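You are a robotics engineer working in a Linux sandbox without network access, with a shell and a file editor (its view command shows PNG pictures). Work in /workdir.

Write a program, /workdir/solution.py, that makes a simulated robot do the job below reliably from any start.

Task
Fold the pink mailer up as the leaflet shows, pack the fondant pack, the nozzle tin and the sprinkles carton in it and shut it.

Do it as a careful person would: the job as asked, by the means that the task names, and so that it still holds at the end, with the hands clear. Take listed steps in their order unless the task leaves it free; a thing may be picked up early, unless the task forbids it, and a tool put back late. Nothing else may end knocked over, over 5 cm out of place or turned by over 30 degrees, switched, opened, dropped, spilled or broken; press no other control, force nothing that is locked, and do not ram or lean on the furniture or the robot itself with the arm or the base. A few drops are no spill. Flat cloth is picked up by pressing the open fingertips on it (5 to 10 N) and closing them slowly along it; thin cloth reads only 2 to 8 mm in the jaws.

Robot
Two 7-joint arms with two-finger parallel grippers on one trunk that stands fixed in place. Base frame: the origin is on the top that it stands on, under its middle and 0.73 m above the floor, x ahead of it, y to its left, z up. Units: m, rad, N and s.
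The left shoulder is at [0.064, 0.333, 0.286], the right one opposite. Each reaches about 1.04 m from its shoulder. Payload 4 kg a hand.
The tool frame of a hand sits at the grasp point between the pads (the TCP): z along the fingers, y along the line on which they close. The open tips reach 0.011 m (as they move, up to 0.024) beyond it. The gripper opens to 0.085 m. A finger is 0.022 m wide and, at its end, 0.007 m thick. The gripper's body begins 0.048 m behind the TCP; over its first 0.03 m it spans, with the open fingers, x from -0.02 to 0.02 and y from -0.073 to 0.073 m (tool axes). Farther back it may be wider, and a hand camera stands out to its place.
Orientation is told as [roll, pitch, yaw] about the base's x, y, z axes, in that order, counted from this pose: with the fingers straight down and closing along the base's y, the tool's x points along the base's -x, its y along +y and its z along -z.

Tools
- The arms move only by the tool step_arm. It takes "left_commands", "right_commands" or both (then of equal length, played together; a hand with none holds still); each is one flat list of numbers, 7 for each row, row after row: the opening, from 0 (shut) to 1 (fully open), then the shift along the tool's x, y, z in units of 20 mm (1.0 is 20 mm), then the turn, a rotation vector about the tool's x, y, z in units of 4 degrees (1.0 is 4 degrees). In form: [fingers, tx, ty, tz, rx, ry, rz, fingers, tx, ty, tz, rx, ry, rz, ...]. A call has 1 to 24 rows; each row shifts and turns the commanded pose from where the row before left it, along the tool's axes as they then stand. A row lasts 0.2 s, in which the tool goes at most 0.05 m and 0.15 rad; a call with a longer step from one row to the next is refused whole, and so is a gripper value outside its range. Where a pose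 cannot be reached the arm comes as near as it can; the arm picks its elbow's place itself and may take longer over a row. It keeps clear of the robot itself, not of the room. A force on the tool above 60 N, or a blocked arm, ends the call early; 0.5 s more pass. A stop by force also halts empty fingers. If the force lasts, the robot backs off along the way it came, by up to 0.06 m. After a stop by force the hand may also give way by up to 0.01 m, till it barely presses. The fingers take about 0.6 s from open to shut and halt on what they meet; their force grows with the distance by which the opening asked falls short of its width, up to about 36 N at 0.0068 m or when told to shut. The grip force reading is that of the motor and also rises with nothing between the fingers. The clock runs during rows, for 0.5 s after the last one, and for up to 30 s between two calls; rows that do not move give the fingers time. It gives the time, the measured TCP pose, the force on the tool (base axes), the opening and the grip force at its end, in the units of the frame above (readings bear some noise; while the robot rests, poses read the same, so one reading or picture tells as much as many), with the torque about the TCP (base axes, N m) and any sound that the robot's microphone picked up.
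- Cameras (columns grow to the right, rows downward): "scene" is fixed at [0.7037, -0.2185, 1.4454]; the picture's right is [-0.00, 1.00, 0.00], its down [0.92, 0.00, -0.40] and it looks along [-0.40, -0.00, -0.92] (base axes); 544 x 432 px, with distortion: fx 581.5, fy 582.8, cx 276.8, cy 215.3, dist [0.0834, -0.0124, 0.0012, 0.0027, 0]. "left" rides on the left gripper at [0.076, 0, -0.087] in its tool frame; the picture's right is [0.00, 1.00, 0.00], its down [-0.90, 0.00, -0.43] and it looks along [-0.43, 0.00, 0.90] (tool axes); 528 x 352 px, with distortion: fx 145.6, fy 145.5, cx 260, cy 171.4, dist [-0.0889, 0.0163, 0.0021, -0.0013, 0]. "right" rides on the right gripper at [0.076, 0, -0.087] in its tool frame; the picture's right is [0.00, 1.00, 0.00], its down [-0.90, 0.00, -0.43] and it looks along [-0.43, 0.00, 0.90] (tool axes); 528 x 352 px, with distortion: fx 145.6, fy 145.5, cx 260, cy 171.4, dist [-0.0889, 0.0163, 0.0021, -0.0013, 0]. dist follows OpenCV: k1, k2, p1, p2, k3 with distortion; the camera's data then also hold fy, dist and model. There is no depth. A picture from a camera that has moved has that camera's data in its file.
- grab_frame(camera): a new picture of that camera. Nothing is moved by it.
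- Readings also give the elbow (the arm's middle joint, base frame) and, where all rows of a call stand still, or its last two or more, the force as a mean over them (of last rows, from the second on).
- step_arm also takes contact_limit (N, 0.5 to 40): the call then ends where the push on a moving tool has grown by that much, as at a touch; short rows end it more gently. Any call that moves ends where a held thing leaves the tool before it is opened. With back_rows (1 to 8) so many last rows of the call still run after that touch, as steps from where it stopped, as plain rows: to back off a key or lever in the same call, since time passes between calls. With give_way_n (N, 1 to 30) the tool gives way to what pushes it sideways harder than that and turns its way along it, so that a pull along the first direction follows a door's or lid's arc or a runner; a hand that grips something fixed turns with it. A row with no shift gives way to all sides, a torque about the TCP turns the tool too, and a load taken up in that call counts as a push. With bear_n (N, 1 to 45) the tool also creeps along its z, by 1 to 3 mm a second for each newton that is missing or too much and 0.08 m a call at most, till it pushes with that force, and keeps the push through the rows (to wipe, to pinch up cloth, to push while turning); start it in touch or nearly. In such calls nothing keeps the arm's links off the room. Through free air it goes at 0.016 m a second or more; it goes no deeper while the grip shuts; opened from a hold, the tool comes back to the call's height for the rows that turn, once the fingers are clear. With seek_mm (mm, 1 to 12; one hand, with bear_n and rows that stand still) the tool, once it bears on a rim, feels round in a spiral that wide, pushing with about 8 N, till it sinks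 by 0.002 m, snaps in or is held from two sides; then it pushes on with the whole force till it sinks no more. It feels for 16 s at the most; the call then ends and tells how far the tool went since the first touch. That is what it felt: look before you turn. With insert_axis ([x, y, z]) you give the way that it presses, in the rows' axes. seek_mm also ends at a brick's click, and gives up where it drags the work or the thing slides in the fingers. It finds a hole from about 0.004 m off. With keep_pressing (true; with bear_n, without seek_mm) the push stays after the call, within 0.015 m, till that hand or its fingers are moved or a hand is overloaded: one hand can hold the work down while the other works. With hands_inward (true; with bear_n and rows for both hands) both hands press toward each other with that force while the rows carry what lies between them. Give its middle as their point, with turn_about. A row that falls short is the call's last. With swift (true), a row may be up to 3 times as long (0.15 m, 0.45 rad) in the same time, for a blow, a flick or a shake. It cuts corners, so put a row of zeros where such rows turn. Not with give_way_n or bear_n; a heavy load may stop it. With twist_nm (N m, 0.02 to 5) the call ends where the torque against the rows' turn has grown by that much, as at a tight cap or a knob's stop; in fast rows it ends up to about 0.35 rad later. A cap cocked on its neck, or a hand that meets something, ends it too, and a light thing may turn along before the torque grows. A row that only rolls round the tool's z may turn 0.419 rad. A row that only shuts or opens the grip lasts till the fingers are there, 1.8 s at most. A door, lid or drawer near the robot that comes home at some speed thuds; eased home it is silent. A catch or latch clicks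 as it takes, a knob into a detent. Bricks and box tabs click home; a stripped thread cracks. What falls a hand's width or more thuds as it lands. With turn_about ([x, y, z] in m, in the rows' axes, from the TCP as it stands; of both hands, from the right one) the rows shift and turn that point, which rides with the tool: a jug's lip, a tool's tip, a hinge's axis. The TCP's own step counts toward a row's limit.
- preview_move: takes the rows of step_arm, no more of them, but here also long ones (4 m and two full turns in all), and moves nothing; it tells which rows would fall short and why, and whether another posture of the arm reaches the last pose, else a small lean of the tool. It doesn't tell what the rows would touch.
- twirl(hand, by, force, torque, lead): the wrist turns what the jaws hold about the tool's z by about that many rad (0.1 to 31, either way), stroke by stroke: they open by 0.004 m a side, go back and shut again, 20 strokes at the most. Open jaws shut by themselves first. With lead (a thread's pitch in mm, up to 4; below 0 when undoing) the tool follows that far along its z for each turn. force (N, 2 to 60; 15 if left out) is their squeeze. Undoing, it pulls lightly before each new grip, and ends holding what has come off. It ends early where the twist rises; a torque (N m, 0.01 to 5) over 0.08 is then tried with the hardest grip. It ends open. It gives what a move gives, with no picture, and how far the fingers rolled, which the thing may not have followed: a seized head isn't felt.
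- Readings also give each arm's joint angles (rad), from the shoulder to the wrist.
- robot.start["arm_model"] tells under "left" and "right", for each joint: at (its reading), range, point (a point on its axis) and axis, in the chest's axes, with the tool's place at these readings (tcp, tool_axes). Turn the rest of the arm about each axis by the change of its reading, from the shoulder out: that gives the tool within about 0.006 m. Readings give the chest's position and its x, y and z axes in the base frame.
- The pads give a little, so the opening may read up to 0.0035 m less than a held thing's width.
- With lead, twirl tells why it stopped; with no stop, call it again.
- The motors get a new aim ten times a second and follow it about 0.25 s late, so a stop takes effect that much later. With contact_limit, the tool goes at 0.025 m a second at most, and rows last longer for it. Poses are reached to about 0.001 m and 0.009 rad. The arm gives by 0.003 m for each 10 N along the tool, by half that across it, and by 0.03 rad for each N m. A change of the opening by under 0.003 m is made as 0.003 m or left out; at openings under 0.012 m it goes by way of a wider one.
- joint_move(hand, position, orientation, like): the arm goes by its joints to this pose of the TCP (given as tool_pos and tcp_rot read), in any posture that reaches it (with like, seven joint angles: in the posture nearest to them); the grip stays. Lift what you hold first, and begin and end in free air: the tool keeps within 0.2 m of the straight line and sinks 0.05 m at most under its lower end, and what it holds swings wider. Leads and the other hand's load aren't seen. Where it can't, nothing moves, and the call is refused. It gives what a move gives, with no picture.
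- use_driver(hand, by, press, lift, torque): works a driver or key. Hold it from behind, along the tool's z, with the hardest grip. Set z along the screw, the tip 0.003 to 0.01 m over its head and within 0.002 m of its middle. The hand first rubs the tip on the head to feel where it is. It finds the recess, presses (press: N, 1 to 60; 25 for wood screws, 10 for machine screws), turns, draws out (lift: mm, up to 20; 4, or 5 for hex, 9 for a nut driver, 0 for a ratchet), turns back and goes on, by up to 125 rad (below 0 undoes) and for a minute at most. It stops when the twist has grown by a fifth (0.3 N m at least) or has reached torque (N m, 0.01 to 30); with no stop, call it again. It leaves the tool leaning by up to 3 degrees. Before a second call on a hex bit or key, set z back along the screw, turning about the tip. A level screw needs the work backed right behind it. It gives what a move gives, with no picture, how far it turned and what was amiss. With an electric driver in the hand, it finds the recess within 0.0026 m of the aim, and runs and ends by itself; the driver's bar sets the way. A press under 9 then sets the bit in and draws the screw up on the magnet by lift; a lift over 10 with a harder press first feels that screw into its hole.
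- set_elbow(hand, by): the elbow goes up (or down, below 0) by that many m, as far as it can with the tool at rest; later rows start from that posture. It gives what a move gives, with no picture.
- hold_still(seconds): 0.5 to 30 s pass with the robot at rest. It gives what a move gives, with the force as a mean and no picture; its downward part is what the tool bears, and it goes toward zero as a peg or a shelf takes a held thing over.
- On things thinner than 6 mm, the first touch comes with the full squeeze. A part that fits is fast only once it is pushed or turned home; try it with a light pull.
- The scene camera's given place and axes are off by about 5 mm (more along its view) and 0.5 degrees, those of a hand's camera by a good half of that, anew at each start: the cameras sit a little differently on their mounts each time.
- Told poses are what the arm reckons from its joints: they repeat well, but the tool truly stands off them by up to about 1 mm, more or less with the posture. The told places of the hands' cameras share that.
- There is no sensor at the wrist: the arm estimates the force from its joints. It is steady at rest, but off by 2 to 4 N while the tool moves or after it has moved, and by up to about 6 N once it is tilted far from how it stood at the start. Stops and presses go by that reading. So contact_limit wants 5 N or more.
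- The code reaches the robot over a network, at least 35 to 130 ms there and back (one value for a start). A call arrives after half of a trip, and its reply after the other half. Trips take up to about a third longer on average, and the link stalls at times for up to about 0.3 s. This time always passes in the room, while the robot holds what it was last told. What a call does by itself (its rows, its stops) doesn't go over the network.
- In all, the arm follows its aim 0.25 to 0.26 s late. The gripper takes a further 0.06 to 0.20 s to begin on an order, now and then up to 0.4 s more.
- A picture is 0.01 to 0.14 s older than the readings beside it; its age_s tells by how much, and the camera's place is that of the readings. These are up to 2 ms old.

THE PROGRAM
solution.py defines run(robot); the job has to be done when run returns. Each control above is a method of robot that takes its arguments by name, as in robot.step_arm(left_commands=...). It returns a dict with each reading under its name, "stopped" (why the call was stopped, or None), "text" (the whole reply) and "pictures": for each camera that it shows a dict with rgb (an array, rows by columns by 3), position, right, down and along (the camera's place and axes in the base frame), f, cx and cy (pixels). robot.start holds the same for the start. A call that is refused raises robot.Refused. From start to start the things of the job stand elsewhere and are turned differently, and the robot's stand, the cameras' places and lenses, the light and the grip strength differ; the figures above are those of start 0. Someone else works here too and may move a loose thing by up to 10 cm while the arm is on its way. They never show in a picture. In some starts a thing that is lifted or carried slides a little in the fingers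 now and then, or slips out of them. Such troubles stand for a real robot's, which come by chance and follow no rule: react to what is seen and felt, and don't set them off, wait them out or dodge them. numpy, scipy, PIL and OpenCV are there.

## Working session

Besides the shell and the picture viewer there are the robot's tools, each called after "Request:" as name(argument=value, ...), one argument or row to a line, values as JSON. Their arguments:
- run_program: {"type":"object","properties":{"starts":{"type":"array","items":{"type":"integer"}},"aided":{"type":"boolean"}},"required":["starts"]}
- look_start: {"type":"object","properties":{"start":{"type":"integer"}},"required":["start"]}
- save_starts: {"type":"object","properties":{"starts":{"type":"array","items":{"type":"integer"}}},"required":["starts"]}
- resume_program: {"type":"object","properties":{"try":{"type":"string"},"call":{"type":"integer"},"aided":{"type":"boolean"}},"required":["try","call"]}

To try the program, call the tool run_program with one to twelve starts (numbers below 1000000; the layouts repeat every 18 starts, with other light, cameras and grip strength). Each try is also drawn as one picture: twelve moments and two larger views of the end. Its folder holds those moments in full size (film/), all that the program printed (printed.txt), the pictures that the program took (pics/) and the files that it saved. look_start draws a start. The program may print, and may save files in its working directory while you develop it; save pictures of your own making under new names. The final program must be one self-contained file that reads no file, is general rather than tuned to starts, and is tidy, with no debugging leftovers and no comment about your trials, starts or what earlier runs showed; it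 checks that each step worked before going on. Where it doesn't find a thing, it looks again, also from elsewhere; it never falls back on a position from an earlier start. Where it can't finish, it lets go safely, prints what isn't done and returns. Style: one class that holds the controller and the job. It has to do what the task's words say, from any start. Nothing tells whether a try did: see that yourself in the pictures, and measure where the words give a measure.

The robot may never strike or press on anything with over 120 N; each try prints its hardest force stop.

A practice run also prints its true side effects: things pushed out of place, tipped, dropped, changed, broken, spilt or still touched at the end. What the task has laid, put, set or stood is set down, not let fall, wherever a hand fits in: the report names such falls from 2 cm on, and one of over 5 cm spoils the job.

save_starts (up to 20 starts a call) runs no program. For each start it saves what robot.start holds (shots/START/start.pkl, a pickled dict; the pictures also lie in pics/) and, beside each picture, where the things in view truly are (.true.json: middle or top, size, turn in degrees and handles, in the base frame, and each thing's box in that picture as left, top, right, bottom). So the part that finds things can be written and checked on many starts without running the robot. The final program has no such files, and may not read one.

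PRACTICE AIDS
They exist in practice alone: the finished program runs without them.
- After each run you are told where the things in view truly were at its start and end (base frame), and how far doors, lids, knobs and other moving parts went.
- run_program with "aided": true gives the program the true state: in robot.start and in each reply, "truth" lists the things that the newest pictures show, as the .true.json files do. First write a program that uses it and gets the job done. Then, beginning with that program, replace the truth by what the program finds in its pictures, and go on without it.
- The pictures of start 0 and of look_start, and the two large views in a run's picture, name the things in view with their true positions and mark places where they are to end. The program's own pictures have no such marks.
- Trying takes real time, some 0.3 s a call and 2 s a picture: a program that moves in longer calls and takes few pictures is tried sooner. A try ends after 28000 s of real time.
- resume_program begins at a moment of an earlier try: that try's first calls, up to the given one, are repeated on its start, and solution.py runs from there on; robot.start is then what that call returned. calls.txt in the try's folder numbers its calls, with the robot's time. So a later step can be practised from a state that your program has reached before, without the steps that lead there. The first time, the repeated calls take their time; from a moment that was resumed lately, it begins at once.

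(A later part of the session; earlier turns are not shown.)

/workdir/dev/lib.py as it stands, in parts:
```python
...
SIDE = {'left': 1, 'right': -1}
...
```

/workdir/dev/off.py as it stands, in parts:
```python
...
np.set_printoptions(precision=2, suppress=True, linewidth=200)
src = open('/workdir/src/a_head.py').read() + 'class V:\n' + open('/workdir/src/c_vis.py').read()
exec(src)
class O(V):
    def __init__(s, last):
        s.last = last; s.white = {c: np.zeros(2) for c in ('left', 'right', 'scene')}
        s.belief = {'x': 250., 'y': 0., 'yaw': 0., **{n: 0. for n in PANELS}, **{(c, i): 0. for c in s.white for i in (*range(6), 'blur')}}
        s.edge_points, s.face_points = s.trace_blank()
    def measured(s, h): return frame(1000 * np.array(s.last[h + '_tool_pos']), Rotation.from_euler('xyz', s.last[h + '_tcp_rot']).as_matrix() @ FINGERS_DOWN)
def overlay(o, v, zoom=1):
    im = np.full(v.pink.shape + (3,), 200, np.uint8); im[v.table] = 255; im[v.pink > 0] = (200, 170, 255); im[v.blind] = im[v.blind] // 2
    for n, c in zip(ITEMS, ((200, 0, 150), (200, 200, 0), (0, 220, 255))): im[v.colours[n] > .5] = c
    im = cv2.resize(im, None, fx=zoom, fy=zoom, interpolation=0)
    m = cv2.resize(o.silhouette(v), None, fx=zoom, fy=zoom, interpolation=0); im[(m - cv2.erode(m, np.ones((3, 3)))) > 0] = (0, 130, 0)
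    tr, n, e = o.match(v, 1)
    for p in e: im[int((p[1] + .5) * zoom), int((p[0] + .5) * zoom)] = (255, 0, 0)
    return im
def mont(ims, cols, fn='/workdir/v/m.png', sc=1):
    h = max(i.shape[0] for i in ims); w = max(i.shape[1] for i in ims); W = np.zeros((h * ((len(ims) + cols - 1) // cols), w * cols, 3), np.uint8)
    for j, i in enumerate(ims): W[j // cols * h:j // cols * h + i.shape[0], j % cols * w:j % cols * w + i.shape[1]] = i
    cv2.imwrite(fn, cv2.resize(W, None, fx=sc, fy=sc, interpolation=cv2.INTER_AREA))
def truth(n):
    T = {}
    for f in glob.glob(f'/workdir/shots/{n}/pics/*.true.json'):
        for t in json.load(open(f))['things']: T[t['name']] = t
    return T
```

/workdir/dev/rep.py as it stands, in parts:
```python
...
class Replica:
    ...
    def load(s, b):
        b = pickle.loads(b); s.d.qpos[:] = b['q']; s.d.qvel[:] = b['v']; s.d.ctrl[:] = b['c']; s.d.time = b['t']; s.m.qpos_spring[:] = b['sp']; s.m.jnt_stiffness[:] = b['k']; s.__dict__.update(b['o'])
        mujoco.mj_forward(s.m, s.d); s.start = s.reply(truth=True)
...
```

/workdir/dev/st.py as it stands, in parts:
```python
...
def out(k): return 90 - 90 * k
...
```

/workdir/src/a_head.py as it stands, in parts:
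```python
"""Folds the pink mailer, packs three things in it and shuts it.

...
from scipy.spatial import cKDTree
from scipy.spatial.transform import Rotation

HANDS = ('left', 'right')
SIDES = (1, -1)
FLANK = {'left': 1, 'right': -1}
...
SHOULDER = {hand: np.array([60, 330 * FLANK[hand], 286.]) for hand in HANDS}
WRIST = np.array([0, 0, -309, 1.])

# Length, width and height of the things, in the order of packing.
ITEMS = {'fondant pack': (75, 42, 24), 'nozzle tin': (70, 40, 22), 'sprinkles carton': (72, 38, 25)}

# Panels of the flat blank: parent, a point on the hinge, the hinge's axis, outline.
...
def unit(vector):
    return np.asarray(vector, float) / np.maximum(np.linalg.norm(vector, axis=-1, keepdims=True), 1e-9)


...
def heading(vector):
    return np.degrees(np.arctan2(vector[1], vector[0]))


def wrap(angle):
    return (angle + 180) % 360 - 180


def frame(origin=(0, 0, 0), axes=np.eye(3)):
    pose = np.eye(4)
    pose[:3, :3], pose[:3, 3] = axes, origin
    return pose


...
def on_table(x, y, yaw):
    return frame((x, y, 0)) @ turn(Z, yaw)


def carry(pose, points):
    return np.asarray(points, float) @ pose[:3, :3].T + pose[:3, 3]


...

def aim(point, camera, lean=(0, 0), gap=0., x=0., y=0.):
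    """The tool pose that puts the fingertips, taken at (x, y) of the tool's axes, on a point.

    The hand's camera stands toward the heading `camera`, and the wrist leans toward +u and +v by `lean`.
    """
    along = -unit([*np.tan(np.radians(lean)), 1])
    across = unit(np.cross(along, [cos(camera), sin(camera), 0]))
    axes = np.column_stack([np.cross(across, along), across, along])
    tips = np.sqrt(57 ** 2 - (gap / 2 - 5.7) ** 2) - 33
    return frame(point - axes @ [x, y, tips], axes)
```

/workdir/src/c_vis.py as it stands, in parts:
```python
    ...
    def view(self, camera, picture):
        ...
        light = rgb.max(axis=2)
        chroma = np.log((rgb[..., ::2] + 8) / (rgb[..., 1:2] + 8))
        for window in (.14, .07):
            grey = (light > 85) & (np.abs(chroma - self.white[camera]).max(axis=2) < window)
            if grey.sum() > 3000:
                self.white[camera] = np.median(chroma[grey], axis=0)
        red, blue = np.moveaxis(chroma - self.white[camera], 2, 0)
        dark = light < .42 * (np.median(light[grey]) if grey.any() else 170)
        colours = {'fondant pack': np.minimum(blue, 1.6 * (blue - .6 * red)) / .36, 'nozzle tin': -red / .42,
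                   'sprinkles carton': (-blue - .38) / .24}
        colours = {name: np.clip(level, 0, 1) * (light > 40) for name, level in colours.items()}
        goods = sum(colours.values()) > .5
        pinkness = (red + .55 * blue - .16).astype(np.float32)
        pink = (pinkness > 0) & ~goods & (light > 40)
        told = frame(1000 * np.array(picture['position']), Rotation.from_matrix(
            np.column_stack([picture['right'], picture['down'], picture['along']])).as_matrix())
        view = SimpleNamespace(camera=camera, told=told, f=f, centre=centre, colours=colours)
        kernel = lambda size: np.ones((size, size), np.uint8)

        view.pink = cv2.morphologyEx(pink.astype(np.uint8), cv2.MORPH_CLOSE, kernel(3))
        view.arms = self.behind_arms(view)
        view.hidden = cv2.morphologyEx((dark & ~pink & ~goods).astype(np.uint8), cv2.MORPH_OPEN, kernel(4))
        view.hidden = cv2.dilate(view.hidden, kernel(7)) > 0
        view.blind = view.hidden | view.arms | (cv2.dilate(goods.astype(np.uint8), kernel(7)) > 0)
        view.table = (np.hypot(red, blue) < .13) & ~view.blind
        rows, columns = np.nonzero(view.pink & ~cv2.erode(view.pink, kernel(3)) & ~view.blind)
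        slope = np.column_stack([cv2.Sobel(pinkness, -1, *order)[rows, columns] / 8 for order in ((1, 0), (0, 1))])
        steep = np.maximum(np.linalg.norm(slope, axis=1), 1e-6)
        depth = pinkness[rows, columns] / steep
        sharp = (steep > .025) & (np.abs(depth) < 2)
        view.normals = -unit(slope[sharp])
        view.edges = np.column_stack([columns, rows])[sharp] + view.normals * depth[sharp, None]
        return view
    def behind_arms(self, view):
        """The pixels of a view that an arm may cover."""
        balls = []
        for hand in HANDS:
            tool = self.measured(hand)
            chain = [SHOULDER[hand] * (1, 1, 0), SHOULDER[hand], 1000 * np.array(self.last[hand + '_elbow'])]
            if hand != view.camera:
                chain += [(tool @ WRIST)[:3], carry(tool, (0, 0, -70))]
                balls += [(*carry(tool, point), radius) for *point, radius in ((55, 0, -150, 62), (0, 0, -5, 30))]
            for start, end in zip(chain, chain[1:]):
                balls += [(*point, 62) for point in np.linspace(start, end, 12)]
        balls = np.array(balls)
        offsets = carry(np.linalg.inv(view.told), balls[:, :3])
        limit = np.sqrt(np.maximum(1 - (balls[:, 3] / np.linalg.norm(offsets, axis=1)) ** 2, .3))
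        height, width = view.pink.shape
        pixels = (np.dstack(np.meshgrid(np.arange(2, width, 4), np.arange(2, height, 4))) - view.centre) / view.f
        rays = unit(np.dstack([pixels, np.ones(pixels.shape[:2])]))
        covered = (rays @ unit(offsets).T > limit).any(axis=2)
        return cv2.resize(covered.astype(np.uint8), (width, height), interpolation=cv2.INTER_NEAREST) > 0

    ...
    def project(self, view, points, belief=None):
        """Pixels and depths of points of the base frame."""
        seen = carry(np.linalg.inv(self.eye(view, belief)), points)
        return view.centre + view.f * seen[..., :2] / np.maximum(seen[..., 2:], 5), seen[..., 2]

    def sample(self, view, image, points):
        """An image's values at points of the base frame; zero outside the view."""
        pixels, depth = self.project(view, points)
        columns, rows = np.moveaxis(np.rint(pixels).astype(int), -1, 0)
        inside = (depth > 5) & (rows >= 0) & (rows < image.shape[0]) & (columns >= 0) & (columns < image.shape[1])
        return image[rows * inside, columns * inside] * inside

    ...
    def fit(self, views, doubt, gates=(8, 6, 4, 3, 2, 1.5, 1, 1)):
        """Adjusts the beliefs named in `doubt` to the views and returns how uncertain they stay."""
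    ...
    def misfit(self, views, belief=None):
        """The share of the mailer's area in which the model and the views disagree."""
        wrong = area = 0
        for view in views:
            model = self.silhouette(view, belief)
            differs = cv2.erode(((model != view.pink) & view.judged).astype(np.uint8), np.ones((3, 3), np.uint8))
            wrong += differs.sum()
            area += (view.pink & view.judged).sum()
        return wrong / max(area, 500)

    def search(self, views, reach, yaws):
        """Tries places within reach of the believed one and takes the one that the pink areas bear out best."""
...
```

View /workdir/v/m.png

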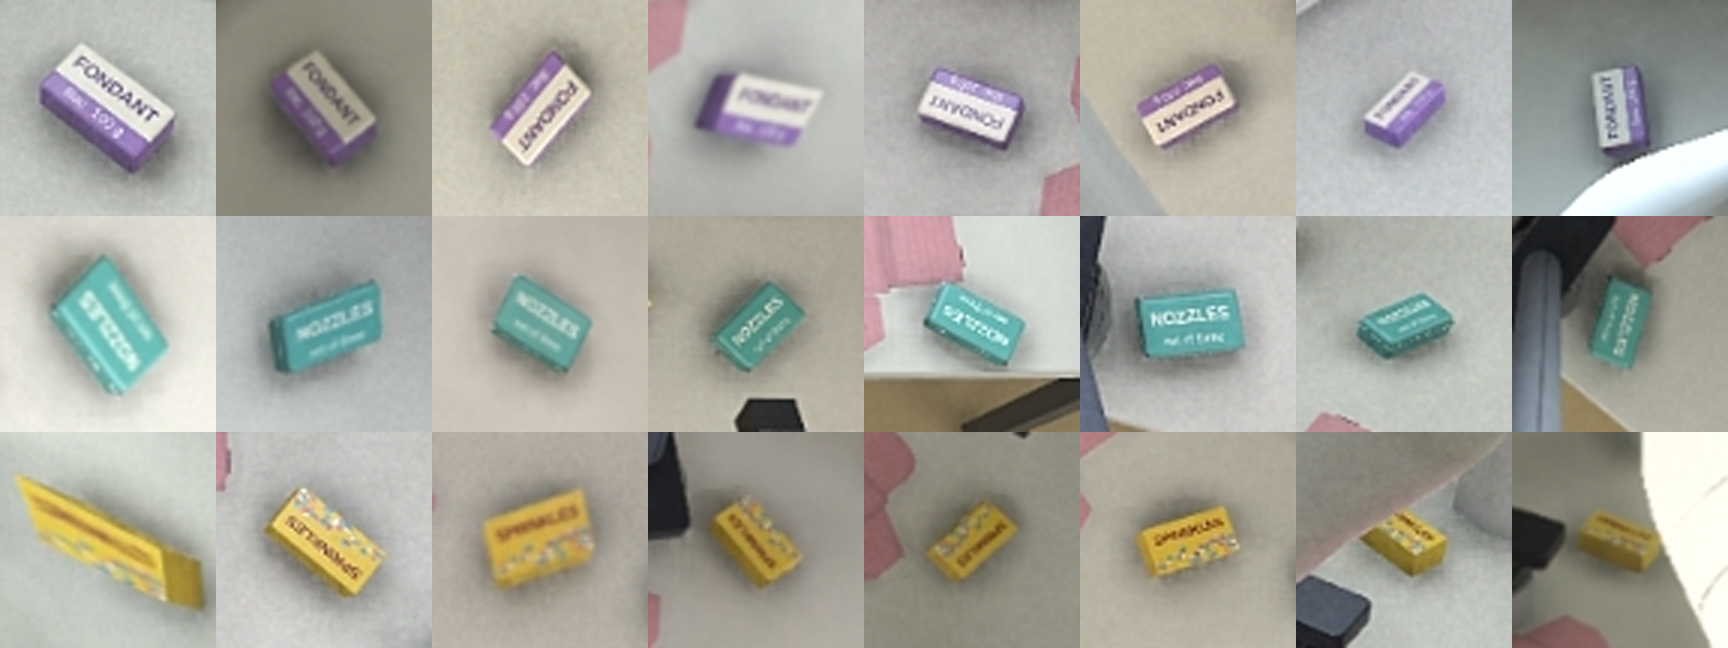

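```bash
cd /workdir; python3 - <<'E'
import re
h=open('src/a_head.py').read()
h=h.replace('''# Length, width and height of the things, in the order of packing.
ITEMS = {'fondant pack': (75, 42, 24), 'nozzle tin': (70, 40, 22), 'sprinkles carton': (72, 38, 25)}
''','''# The arms' columns and the post between them, as balls: x, y, z, radius.
TRUNK = np.array([(60, y, z, 50) for y in (-330, 330) for z in range(10, 300, 25)]
                 + [(0, 0, z, 53) for z in (10, 40)] + [(x, 0, 95, 30) for x in range(-100, 51, 25)]
                 + [(45 - z / 4, 0, z, 32) for z in range(120, 620, 25)], float)

# The things in the order of packing: their size, the share of their top that is printed pale, their place along u.
ITEMS = {'fondant pack': ((75, 42, 24), .58, -38), 'nozzle tin': ((70, 40, 22), 0, 38),
         'sprinkles carton': ((72, 38, 25), .35, 0)}
''')
h=h.replace('''def aim(point''','''def tip_reach(gap):
    return np.sqrt(57 ** 2 - (gap / 2 - 5.7) ** 2) - 33


def aim(point''').replace('''    tips = np.sqrt(57 ** 2 - (gap / 2 - 5.7) ** 2) - 33
    return frame(point - axes @ [x, y, tips], axes)
''','''    return frame(point - axes @ [x, y, tip_reach(gap)], axes)


def hand_balls(pose, gap):
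    """Balls that fill a hand; the first four are its fingertips."""
    y, z = gap / 2, tip_reach(gap)
    half = [(5, y + 3, z - 5, 6), (-5, y + 3, z - 5, 6), (0, y + 4, z - 22, 11), (0, y + 13, z - 46, 16),
            (0, y / 2 + 30, -58, 18), (0, y / 2 + 6, -48, 18), (0, 36, -82, 26), (60, 22, -155, 30)]
    balls = np.array([(x, side * y, z, radius) for x, y, z, radius in half for side in SIDES]
                     + [(0, 0, -72, 26), (79, 0, -100, 25), (-40, 0, -102, 23), (0, 0, -309, 52)]
                     + [(0, 0, z, 43) for z in range(-120, -280, -38)], float)
    balls[:, :3] = carry(pose, balls[:, :3])
    return balls


def clearance(balls, others):
    return (cdist(balls[:, :3], others[:, :3]) - balls[:, 3:] - others[:, 3]).min(initial=1e3)
''').replace("from scipy.spatial.transform","from scipy.spatial.distance import cdist\nfrom scipy.spatial.transform")
open('src/a_head.py','w').write(h)
v=open('src/c_vis.py').read()
a=v.index("        balls = []\n        for hand in HANDS:"); b=v.index("        offsets = carry(np.linalg.inv(view.told)")
v=v[:a]+'''        balls = [TRUNK + (0, 0, 0, 5)]
        for hand in HANDS:
            tool, elbow = self.measured(hand), 1000 * np.array(self.last[hand + '_elbow'])
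            parts = hand_balls(tool, self.opening(hand))
            links = [(SHOULDER[hand], elbow)] + [(elbow, (tool @ WRIST)[:3])] * (hand != view.camera)
            balls += [(*point, 62) for link in links for point in np.linspace(*link, 12)]
            balls.append(parts[:14] if hand == view.camera else parts + (0, 0, 0, 5))
        balls = np.vstack(balls)
'''+v[b:]
v=v.replace("colours = {'fondant pack': np.minimum(blue, 1.6 * (blue - .6 * red)) / .36, 'nozzle tin': -red / .42,\n                   'sprinkles carton': (-blue - .38) / .24}",
"colours = {'fondant pack': np.min([blue / .34, (blue - .6 * red) / .22, (red + .02) / .12], axis=0),\n                   'nozzle tin': -red / .42, 'sprinkles carton': (-blue - .36) / .24}")
v=v.replace("        kernel = lambda size: np.ones((size, size), np.uint8)\n\n","        kernel = lambda size: np.ones((size, size), np.uint8)\n")
v=v.replace('''        view.arms = self.behind_arms(view)
        view.hidden = cv2.morphologyEx((dark & ~pink & ~goods).astype(np.uint8), cv2.MORPH_OPEN, kernel(4))
        view.hidden = cv2.dilate(view.hidden, kernel(7)) > 0
        view.blind = view.hidden | view.arms | (cv2.dilate(goods.astype(np.uint8), kernel(7)) > 0)
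''','''        dark = cv2.morphologyEx((dark & ~pink & ~goods).astype(np.uint8), cv2.MORPH_OPEN, kernel(5))
        view.hidden = (cv2.dilate(dark, kernel(7)) > 0) | self.behind_arms(view)
        view.blind = view.hidden | (cv2.dilate(goods.astype(np.uint8), kernel(7)) > 0)
''')
v+='''    # ---- Finding the things ----

    @staticmethod
    def cover(corners, pixels):
        """How much of each pixel lies within the hull of some corners."""
        hull = corners[cv2.convexHull(np.float32(corners), returnPoints=False).ravel()]
        inward = unit(np.roll(hull, -1, axis=0) - hull) @ [[0, 1], [-1, 0]]
        return np.clip(.5 + (pixels @ inward.T - np.sum(hull * inward, axis=1)).min(axis=1) / 2.5, 0, 1)

    def fit_thing(self, name, views, place, size):
        """Fits a block of this size near a place to the patches of a thing's colour."""
        corners = np.array(list(itertools.product((-.5, .5), (-.5, .5), (0, 1)))) * size
        pale = ITEMS[name][1] * (size == ITEMS[name][0])
        label = np.array(list(itertools.product((-.5, .5), (.5 - pale, .5), [1]))) * size
        patches = []
        for view in views:
            around, depth = self.project(view, list(itertools.product(*[(p - 56, p + 56) for p in place], (0, 30))))
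            low = np.maximum(around.min(axis=0), 0).astype(int)
            high = np.minimum(around.max(axis=0), view.pink.shape[::-1]).astype(int)
            if depth.min() < 15 or (high <= low).any():
                continue
            step = max(1, int((high - low).mean() / 45))
            pixels = np.array(list(itertools.product(*map(range, low, high, (step, step)))))
            colour = view.colours[name][pixels[:, 1], pixels[:, 0]]
            known = ~view.hidden[pixels[:, 1], pixels[:, 0]] | (colour > .5)
            if (colour > .5).sum() > 25:
                patches.append((view, pixels[known], np.clip(1.5 * colour[known] - .25, 0, 1)))
        patches = sorted(patches, key=lambda patch: -patch[2].sum())[:4]
        if not patches:
            return None

        def errors(guess):
            pose, parts = on_table(*guess), []
            for view, pixels, colour in patches:
                error = self.cover(self.project(view, carry(pose, corners))[0], pixels) - colour
                if pale:
                    error *= 1 - .9 * self.cover(self.project(view, carry(pose, label))[0], pixels)
                parts.append(error)
            return np.concatenate(parts)

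        best = min((least_squares(errors, (*place, yaw), x_scale=(1, 1, 2), max_nfev=14)
                    for yaw in range(10, 360 if pale else 180, 60)), key=lambda result: result.cost)
        return SimpleNamespace(pose=on_table(*best.x), size=size, views=len(patches),
                               misfit=2 * best.cost / sum(patch[2].sum() for patch in patches))

    def colour_peaks(self, name, views):
        """The places over the table where the views show most of a thing's colour, with their strength."""
        grid = np.dstack(np.meshgrid(np.arange(-130, 560, 5.), np.arange(-760, 760, 5.), 18, indexing='ij'))
        hits = sum(self.sample(view, view.colours[name], grid) for view in views)
        seen = sum(self.sample(view, ~view.hidden | (view.colours[name] > .5), grid) for view in views)
        share = hits / (seen + .3)
        score = cv2.GaussianBlur(share, (0, 0), 2.5) - 1.3 * cv2.GaussianBlur(share, (0, 0), 10)
        peaks = np.argwhere((score > .06) & (score >= cv2.dilate(score, np.ones((19, 19), np.uint8))))
        return sorted(((score[i, j], tuple(grid[i, j, :2])) for i, j in peaks), reverse=True)[:3]

    def spot(self, name, views):
        """Finds a thing that lies on the table, flat or on its side."""
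        length, width, height = ITEMS[name][0]
        for _, place in self.colour_peaks(name, views):
            thing = self.fit_thing(name, views, place, (length, width, height))
            if thing and thing.misfit > .2:
                tipped = self.fit_thing(name, views, place, (length, height, width))
                thing = tipped if tipped.misfit < .6 * thing.misfit else thing
            if thing and thing.misfit < .45:
                return thing
        return None

'''
open('src/c_vis.py','w').write(v)
o=open('dev/off.py').read()
o=o.replace("    def measured","    def opening(s, h): return 1000 * s.last[h + '_opening']\n    def measured")
open('dev/off.py','w').write(o)
E
cat > dev/o3.py <<'E'
from off import *
ims = []
for n in range(18):
    S = pickle.load(open(f'/workdir/shots/{n}/start.pkl', 'rb')); o = O(S)
    vs = [o.view(c, p) for c, p in S['pictures'].items()]
    o.search(vs, 330, np.arange(-180, 180, 6))
    d = {'x': 30, 'y': 30, 'yaw': 10}
    for c in o.white: d.update({(c, i): s * (1.7 if c == 'scene' else 1) for i, s in enumerate((2, 2, 2.5, .2, .2, .2))}); d[c, 'blur'] = .4
    sd = o.fit(vs, d); T = truth(n); out = []; t0 = time.time()
    for k in ITEMS:
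        t = o.spot(k, vs)
        if t is None: out.append(f'{k[:3]} none({k in T})'); continue
        e = [*(t.pose[:2, 3] - 1000 * np.array(T[k]['centre'][:2])), wrap(2 * (heading(t.pose[:, 0]) - T[k]['yaw'])) / 2] if k in T else t.pose[:2, 3]
        out.append(f"{k[:3]} {np.round(e).astype(int)} m{t.misfit:.2f} v{t.views}{' SIDE' if t.size[1] < 30 else ''}")
    print(n, *out, f'{time.time()-t0:.1f}s', [(np.round(o.measured(h)[:3,3]).astype(int).tolist(), round(-FLANK[h]*np.degrees(S[h+'_joint angles'][6]))) for h in HANDS], sep=' | ')
    if n in (0, 6): ims += [overlay(o, v) for v in vs]
mont(ims, 3, sc=.7)
E
cd dev; python3 o3.py
```

```text
0 | fon [ 9 15 -1] m0.01 v1 | noz [1 0 2] m0.08 v2 | spr none(False) | 0.3s | [([372, -54, 285], -131), ([528, -531, 269], -140)]
1 | fon [  3 -12   4] m0.40 v2 | noz [ 2 -2 -2] m0.06 v3 | spr [ 2 -4  3] m0.14 v3 | 1.6s | [([439, 139, 329], -144), ([484, -247, 310], 138)]
2 | fon [ 14  23 -84] m0.15 v3 SIDE | noz [ 1 -3  0] m0.10 v2 | spr none(True) | 1.2s | [([536, 87, 339], -143), ([496, -481, 249], -141)]
3 | fon [ 2 -1 10] m0.20 v2 | noz [-3 -1  1] m0.06 v3 | spr [ -3  -4 -13] m0.14 v1 | 0.9s | [([543, -20, 302], -140), ([377, -574, 319], -138)]
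4 | fon [-2  3  0] m0.10 v1 | noz [ 4 -4  3] m0.02 v1 SIDE | spr [-4  1  3] m0.05 v2 | 0.8s | [([451, 88, 273], -138), ([534, -479, 237], -143)]
5 | fon [-3  1 -2] m0.09 v1 | noz [-12 -15  74] m0.17 v2 | spr [0 0 1] m0.12 v3 | 1.0s | [([450, 510, 342], 146), ([375, 29, 254], 132)]
6 | fon [ 0 -7 -2] m0.28 v3 | noz [-1  3  0] m0.02 v1 | spr [-3  1  2] m0.18 v3 | 2.2s | [([351, 297, 341], -140), ([375, -30, 257], 135)]
7 | fon [ 1 -1  1] m0.16 v3 | noz [ 5 -4  1] m0.09 v2 | spr [ 3 -2  2] m0.10 v1 | 1.3s | [([430, 164, 335], -146), ([518, -266, 245], 146)]
8 | fon none(True) | noz [0 3 3] m0.08 v2 | spr none(True) | 1.3s | [([440, 134, 290], -143), ([494, -227, 255], 140)]
9 | fon [ 2 -1  0] m0.19 v1 | noz [2 4 0] m0.02 v1 | spr [0 3 1] m0.14 v3 | 0.9s | [([410, 631, 322], 133), ([377, 3, 328], 133)]
10 | fon none(True) | noz [-6 -1  1] m0.06 v2 | spr none(True) | 0.9s | [([364, 511, 338], 145), ([376, 19, 297], 134)]
11 | fon [1 0 2] m0.16 v2 | noz [-1 -2  2] m0.09 v1 | spr [-2  0  5] m0.08 v1 | 0.9s | [([376, -4, 240], -132), ([420, -466, 288], -142)]
12 | fon none(True) | noz [ 2 -1 -1] m0.07 v1 | spr [-2 -3  3] m0.22 v2 | 1.6s | [([376, -14, 258], -131), ([441, -592, 265], -138)]
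13 | fon none(True) | noz [-3  1  1] m0.08 v2 | spr none(True) | 0.9s | [([542, -39, 334], -144), ([388, -492, 322], -148)]
14 | fon none(True) | noz [-5  1  0] m0.09 v2 | spr none(True) | 1.0s | [([451, 92, 259], -138), ([469, -276, 250], 150)]
15 | fon none(True) | noz [-2 -3  0] m0.01 v1 | spr [-2 -8  4] m0.11 v1 | 1.2s | [([460, 24, 245], -142), ([474, -493, 302], -142)]
16 | fon none(True) | noz [2 3 0] m0.03 v1 | spr [ 1 -1 -1] m0.10 v2 | 1.1s | [([538, 74, 330], -143), ([505, -447, 270], -144)]
17 | fon none(True) | noz none(False) | spr [  3  -6 -20] m0.02 v1 | 0.6s | [([543, -26, 280], -144), ([437, -613, 276], -136)]
```

```bash
cd /workdir/dev; cat > o4.py <<'E'
from off import *
ims=[]
for n,k in ((8,0),(8,2),(12,0),(13,0),(13,2),(14,0),(14,2),(16,0),(2,0),(1,0)):
    k=list(ITEMS)[k]
    S = pickle.load(open(f'/workdir/shots/{n}/start.pkl', 'rb')); o = O(S)
    vs = [o.view(c, p) for c, p in S['pictures'].items()]; T = truth(n)[k]; c=1000*np.array(T['centre'])
    t=o.fit_thing(k,vs,c[:2],ITEMS[k][0])
    print(n,k,c,[(round(a,2),tuple(map(int,b))) for a,b in o.colour_peaks(k,vs)], t and (t.misfit,t.views))
    for v in vs:
        p=o.project(v,c)[0].astype(int); im=np.dstack([v.hidden*255,v.colours[k]*255,v.pink*160]).astype(np.uint8)
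        im=cv2.copyMakeBorder(im,45,45,45,45,0)[max(0,p[1]):max(0,p[1]+90),max(0,p[0]):max(0,p[0]+90)]
        ims.append(cv2.resize(im,(180,180),interpolation=0) if im.size else np.zeros((180,180,3),np.uint8))
mont(ims,9,'/workdir/v/m3.png')
E
python3 o4.py
```

```text
8 fondant pack [ 187. -383.   12.] [(np.float64(0.21), (215, -345)), (np.float64(0.14), (-50, 400)), (np.float64(0.11), (-75, -690))] (np.float64(0.200844949815455), 2)
8 sprinkles carton [ 91. 226.  13.] [(np.float64(0.14), (120, 200))] (np.float64(6.4060619888051304), 1)
12 fondant pack [ 175. -571.   12.] [(np.float64(0.35), (165, -550)), (np.float64(0.14), (10, -495)), (np.float64(0.13), (60, -670))] (np.float64(0.2575247229056963), 2)
13 fondant pack [ 231. -525.   12.] [(np.float64(0.28), (45, 0)), (np.float64(0.24), (220, -530)), (np.float64(0.18), (100, -335))] (np.float64(0.24461489962627017), 2)
13 sprinkles carton [ 98. 193.  13.] [] None
14 fondant pack [ 194. -414.   12.] [(np.float64(0.23), (205, -425)), (np.float64(0.14), (45, -15)), (np.float64(0.12), (-70, 455))] (np.float64(0.6685227122958168), 2)
14 sprinkles carton [ -2. 147.  13.] [(np.float64(0.1), (35, 130))] None
16 fondant pack [ 231. -495.   12.] [(np.float64(0.3), (260, -480)), (np.float64(0.17), (80, -330)), (np.float64(0.17), (240, 385))] (np.float64(0.1298259947134729), 2)
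2 fondant pack [ 224. -478.   12.] [(np.float64(0.24), (255, -465)), (np.float64(0.2), (20, -15)), (np.float64(0.16), (-80, 430))] (np.float64(0.11275893635304642), 3)
1 fondant pack [ 189. -457.   12.] [(np.float64(0.26), (175, -500)), (np.float64(0.18), (20, -30)), (np.float64(0.17), (10, -475))] (np.float64(0.5390911571461058), 2)
```

View /workdir/v/m3.png

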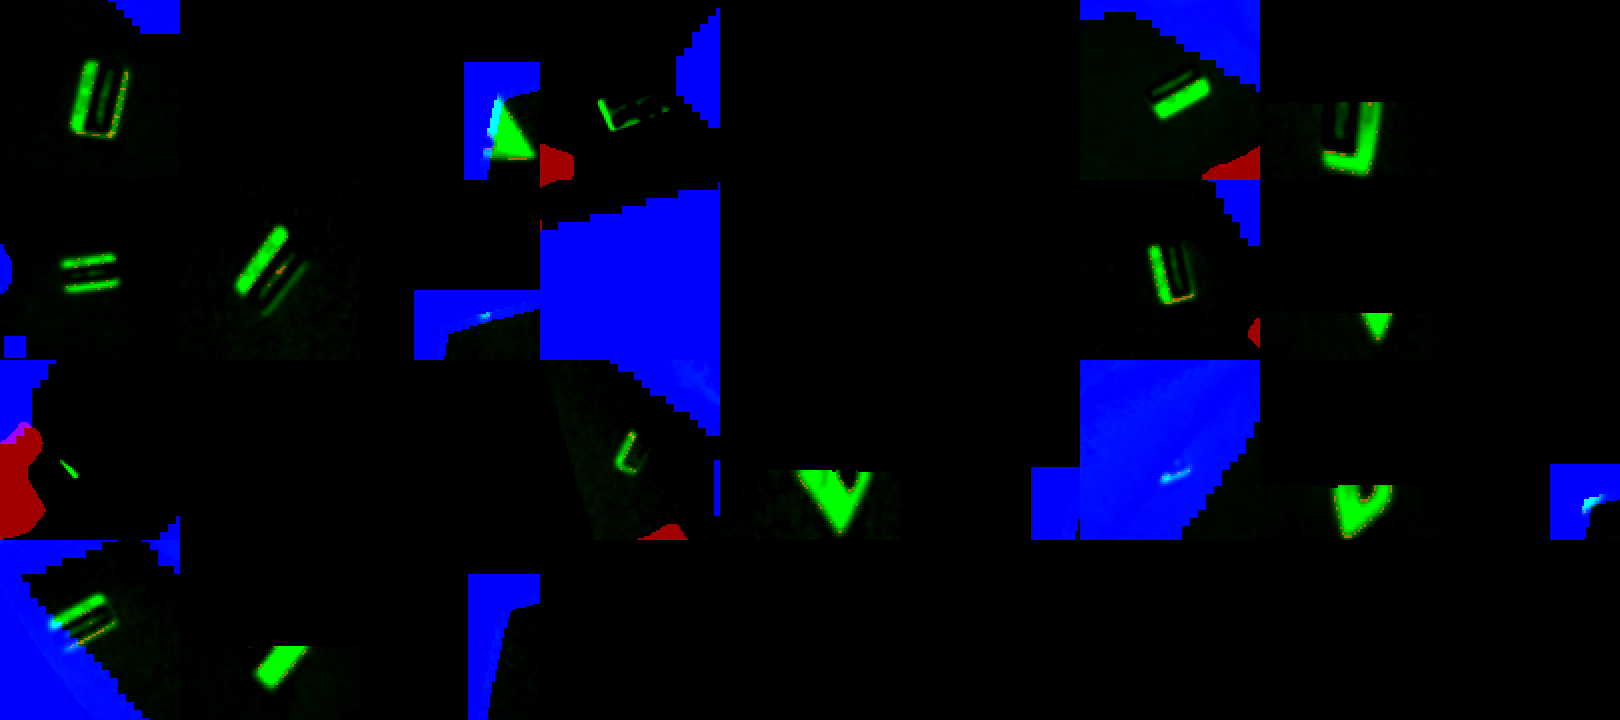

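```bash
cd /workdir/dev; cat > o5.py <<'E'
from off import *
R={}
for n in range(18):
    S = pickle.load(open(f'/workdir/shots/{n}/start.pkl', 'rb')); o = O(S); T=truth(n)
    for c,p in S['pictures'].items():
        v=o.view(c,p); rgb=cv2.GaussianBlur(np.float32(p['rgb']),(0,0),.7); ch=np.log((rgb[...,::2]+8)/(rgb[...,1:2]+8))-o.white[c]
        for t in json.load(open(f'/workdir/shots/{n}/pics/000_{c}.true.json'))['things']:
            if t['name'] in (*ITEMS,'pink mailer') and 'box' in t:
                b=np.clip(t['box'],0,999); q=ch[b[1]:b[3],b[0]:b[2]].reshape(-1,2); L=rgb[b[1]:b[3],b[0]:b[2]].max(2).ravel(); q=q[L>50]
                if len(q)<300: continue
                d={'f':q[:,1]+.5*q[:,0],'n':-q[:,0],'s':-q[:,1],'p':q[:,0]}[t['name'][0]]; lo,hi=np.percentile(d,(78,92) if t['name'][0]!='f' else (86,96))
                R.setdefault(t['name'],[]).append(f"{n}{c[0]}:{np.round(np.median(q[(d>=lo)&(d<=hi)],0)*100).astype(int)}".replace('[','').replace(']','').replace('  ',' '))
        f=(ch[...,0]>.07)&(ch[...,1]<-.15)&(rgb.max(2)>60)
        if f.sum()>5000: R.setdefault('floor',[]).append(f"{n}{c[0]}:{np.round(np.median(ch[f],0)*100).astype(int)}/{np.percentile(ch[f][:,1],3)*100:.0f}".replace('[','').replace(']',''))
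for k,v in R.items(): print(k, ', '.join(v[:34]))
E
python3 o5.py
```

```text
pink mailer 0s:30 8, 0l:30 8, 1s:28 10, 1r:29 9, 1l:29 9, 2s:27 9, 2r:28 7, 2l:27 8, 3s:29 10, 3r:30 9, 4s:30 8, 4l:31 7, 5s:29 10, 5r:28 9, 5l:29 10, 6s:28 9, 6r:27 10, 6l:27 10, 7s:27 9, 7r:27 8, 7l:28 8, 8s:28 8, 8l:28 8, 9s:32 8, 9r:31 8, 9l:31 8, 10s:28 8, 10r:27 8, 10l:27 8, 11s:28 9, 11r:28 8, 11l:28 8, 12s:29 9, 12r:29 8
fondant pack 0s:11 28, 1s:13 28, 1r:21 42, 2r:19 35, 3s:19 40, 3r:18 37, 4s:15 35, 5s:20 43, 6s: 9 21, 6r:17 37, 6l:13 32, 7s:17 37, 7r:19 35, 7l:22 43, 8s:12 27, 8l:22 44, 9s:17 35, 10s:17 37, 10r:18 39, 10l:14 31, 11r:14 30, 11l:21 41, 12s:18 40, 12r:17 32, 13s:15 31, 13r:14 29, 14s:14 29, 14r:17 32, 15s:12 31, 15r:13 27, 15l:22 40, 16s:12 24, 16r:19 38, 17s:17 36
nozzle tin 0s:-49  2, 0l:-46  2, 1s:-48  1, 1r:-47 -2, 1l:-42  1, 2s:-47  1, 2l:-39  1, 3r:-45  1, 3l:-50  1, 4l:-43 -1, 5r:-45 -1, 6s:-50  1, 7s:-46  1, 7l:-42  1, 8s:-44  0, 8l:-45  0, 9s:-45  0, 10r:-48  1, 11l:-46  1, 12l:-48  1, 13r:-42  0, 13l:-46  1, 14s:-47  0, 14l:-47  1, 15s:-47  3, 16s:-43  0
floor 0s: 16 -29/-35, 0r: 17 -30/-37, 0l: 15 -28/-34, 1s: 10 -23/-27, 1r: 11 -22/-27, 1l: 11 -22/-28, 2s: 12 -25/-30, 2r: 11 -24/-29, 2l: 11 -24/-28, 3s: 10 -23/-25, 3r:  9 -19/-31, 3l: 10 -20/-25, 4s: 11 -25/-39, 4r: 11 -24/-29, 4l: 11 -24/-28, 5s:  9 -22/-24, 5r:  9 -22/-78, 5l:  8 -26/-39, 6s: 13 -25/-29, 6r: 12 -25/-78, 6l: 11 -28/-63, 7s: 13 -25/-28, 7r: 11 -24/-28, 7l: 11 -24/-28, 8s: 13 -25/-27, 8r: 11 -24/-27, 8l: 11 -24/-28, 9s:  9 -21/-36, 9r: 10 -24/-26, 9l:  8 -32/-40, 10s: 11 -23/-25, 10r: 12 -23/-24, 10l:  9 -27/-38, 11s: 10 -22/-27
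sprinkles carton 1s: 16 -75, 1r: 14 -73, 1l: 15 -64, 2s: 9 -38, 4s: 16 -76, 4l: 16 -82, 5r: 16 -74, 5l: 7 -24, 6s: 13 -56, 6r: 15 -73, 6l: 15 -67, 7s: 15 -74, 8s: 10 -37, 9s: 15 -71, 9r: 18 -75, 9l: 18 -81, 11s: 16 -74, 12s: 15 -79, 12l: 14 -52, 14s: 10 -31, 15l: 17 -81, 16s: 15 -68, 16l: 17 -75, 17s: 15 -57
```

```bash
cd /workdir; python3 - <<'E'
v=open('src/c_vis.py').read()
v=v.replace("""'sprinkles carton': (-blue - .36) / .24}""","""'sprinkles carton': (-blue - .14) / .26 * ~floor}""")
v=v.replace("""        colours = {'fondant pack'""","""        floor = (blue < -.1) & (blue > -.45) | dark
        floor = cv2.dilate(cv2.morphologyEx(floor.astype(np.uint8), cv2.MORPH_OPEN, square(21)), square(9)) > 0
        floor &= blue > -.5
        colours = {'fondant pack'""")
v=v.replace("        kernel = lambda size: np.ones((size, size), np.uint8)\n","").replace("kernel(","square(").replace("np.ones((3, 3), np.uint8)","square(3)").replace("np.ones((19, 19), np.uint8)","square(19)")
a=v.index("    def spot(self")
v=v[:a]+'''    def spot(self, name, views):
        """Finds a thing that lies on the table; one that has slipped from the hand may lie on its side."""
        length, width, height = ITEMS[name][0]
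        sizes = [(length, width, height)] + [(length, height, width)] * (name in self.slipped)
        for _, place in self.colour_peaks(name, views):
            fits = [self.fit_thing(name, views, place, size) for size in sizes]
            fits = [self.fit_thing(name, views, thing.pose[:2, 3], thing.size) for thing in fits if thing]
            fits = [thing for thing in fits if thing and thing.misfit < .6]
            if fits:
                return min(fits, key=lambda thing: thing.misfit)
        return None

'''
v=v.replace("(p - 56, p + 56)","(p - 60, p + 60)")
open('src/c_vis.py','w').write(v)
h=open('src/a_head.py').read()
h=h.replace("def frame(origin","def square(size):\n    return np.ones((size, size), np.uint8)\n\n\ndef frame(origin")
open('src/a_head.py','w').write(h)
o=open('dev/off.py').read()
o=o.replace("s.last = last;","s.last = last; s.slipped = set();")
open('dev/off.py','w').write(o)
E
cd dev; python3 o3.py | cut -d'|' -f1-5
```

```text
0 | fon [ 8 14 -1] m0.01 v1 | noz [1 0 2] m0.08 v2 | spr none(False) | 1.1s 
1 | fon [-2 -1  2] m0.13 v2 | noz [ 2 -2 -2] m0.06 v3 | spr [ 2 -2  0] m0.03 v3 | 6.2s 
2 | fon [ 6 -7 42] m0.40 v3 | noz [ 1 -3  0] m0.10 v2 | spr [ 1 -3  3] m0.13 v1 | 2.1s 
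3 | fon [-1 -1  0] m0.11 v2 | noz [-3 -1  1] m0.06 v3 | spr [ 0 -7 -4] m0.03 v1 | 2.0s 
4 | fon [-2  3  1] m0.10 v1 | noz [-4  1  1] m0.02 v1 | spr [-2  0  1] m0.02 v2 | 1.5s 
5 | fon [-3  1 -1] m0.09 v1 | noz [-2  2 -3] m0.04 v2 | spr [-1  1  0] m0.03 v3 | 2.2s 
6 | fon [ 0 -2  0] m0.20 v3 | noz [-1  3  0] m0.02 v1 | spr [-231   83   16] m0.25 v1 | 2.5s 
7 | fon [ 1 -1 -2] m0.13 v3 | noz [ 5 -4  1] m0.09 v2 | spr [ 50 358  16] m0.36 v1 | 2.2s 
8 | fon none(True) | noz [0 3 1] m0.07 v2 | spr [1 3 1] m0.12 v1 | 2.1s 
9 | fon [ 2 -1  1] m0.19 v1 | noz [2 4 0] m0.02 v1 | spr [1 2 1] m0.02 v3 | 1.9s 
10 | fon none(True) | noz [-6 -1  2] m0.06 v2 | spr [-15  36  70] m0.01 v1 | 1.8s 
11 | fon [0 0 2] m0.16 v2 | noz [-1 -2  2] m0.09 v1 | spr [-1 -1  0] m0.02 v1 | 1.8s 
12 | fon [0 2 3] m0.18 v2 | noz [ 2 -1 -1] m0.07 v1 | spr [ 0 -1  1] m0.03 v2 | 2.7s 
13 | fon [-1  3  0] m0.25 v2 | noz [-3  1  0] m0.08 v2 | spr none(True) | 1.6s 
14 | fon [-2 -7 18] m0.54 v2 | noz [-4  0  0] m0.08 v2 | spr [-1 -1  1] m0.18 v1 | 2.2s 
15 | fon none(True) | noz [-2 -3  0] m0.01 v1 | spr [-1 -5  1] m0.02 v2 | 2.2s 
16 | fon [-1  3 -1] m0.13 v2 | noz [2 3 0] m0.03 v1 | spr [ 2 -1 -1] m0.03 v2 | 2.1s 
17 | fon [ 1  1 -2] m0.12 v1 | noz none(False) | spr [ 0 -3  0] m0.00 v1 | 1.2s 
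```

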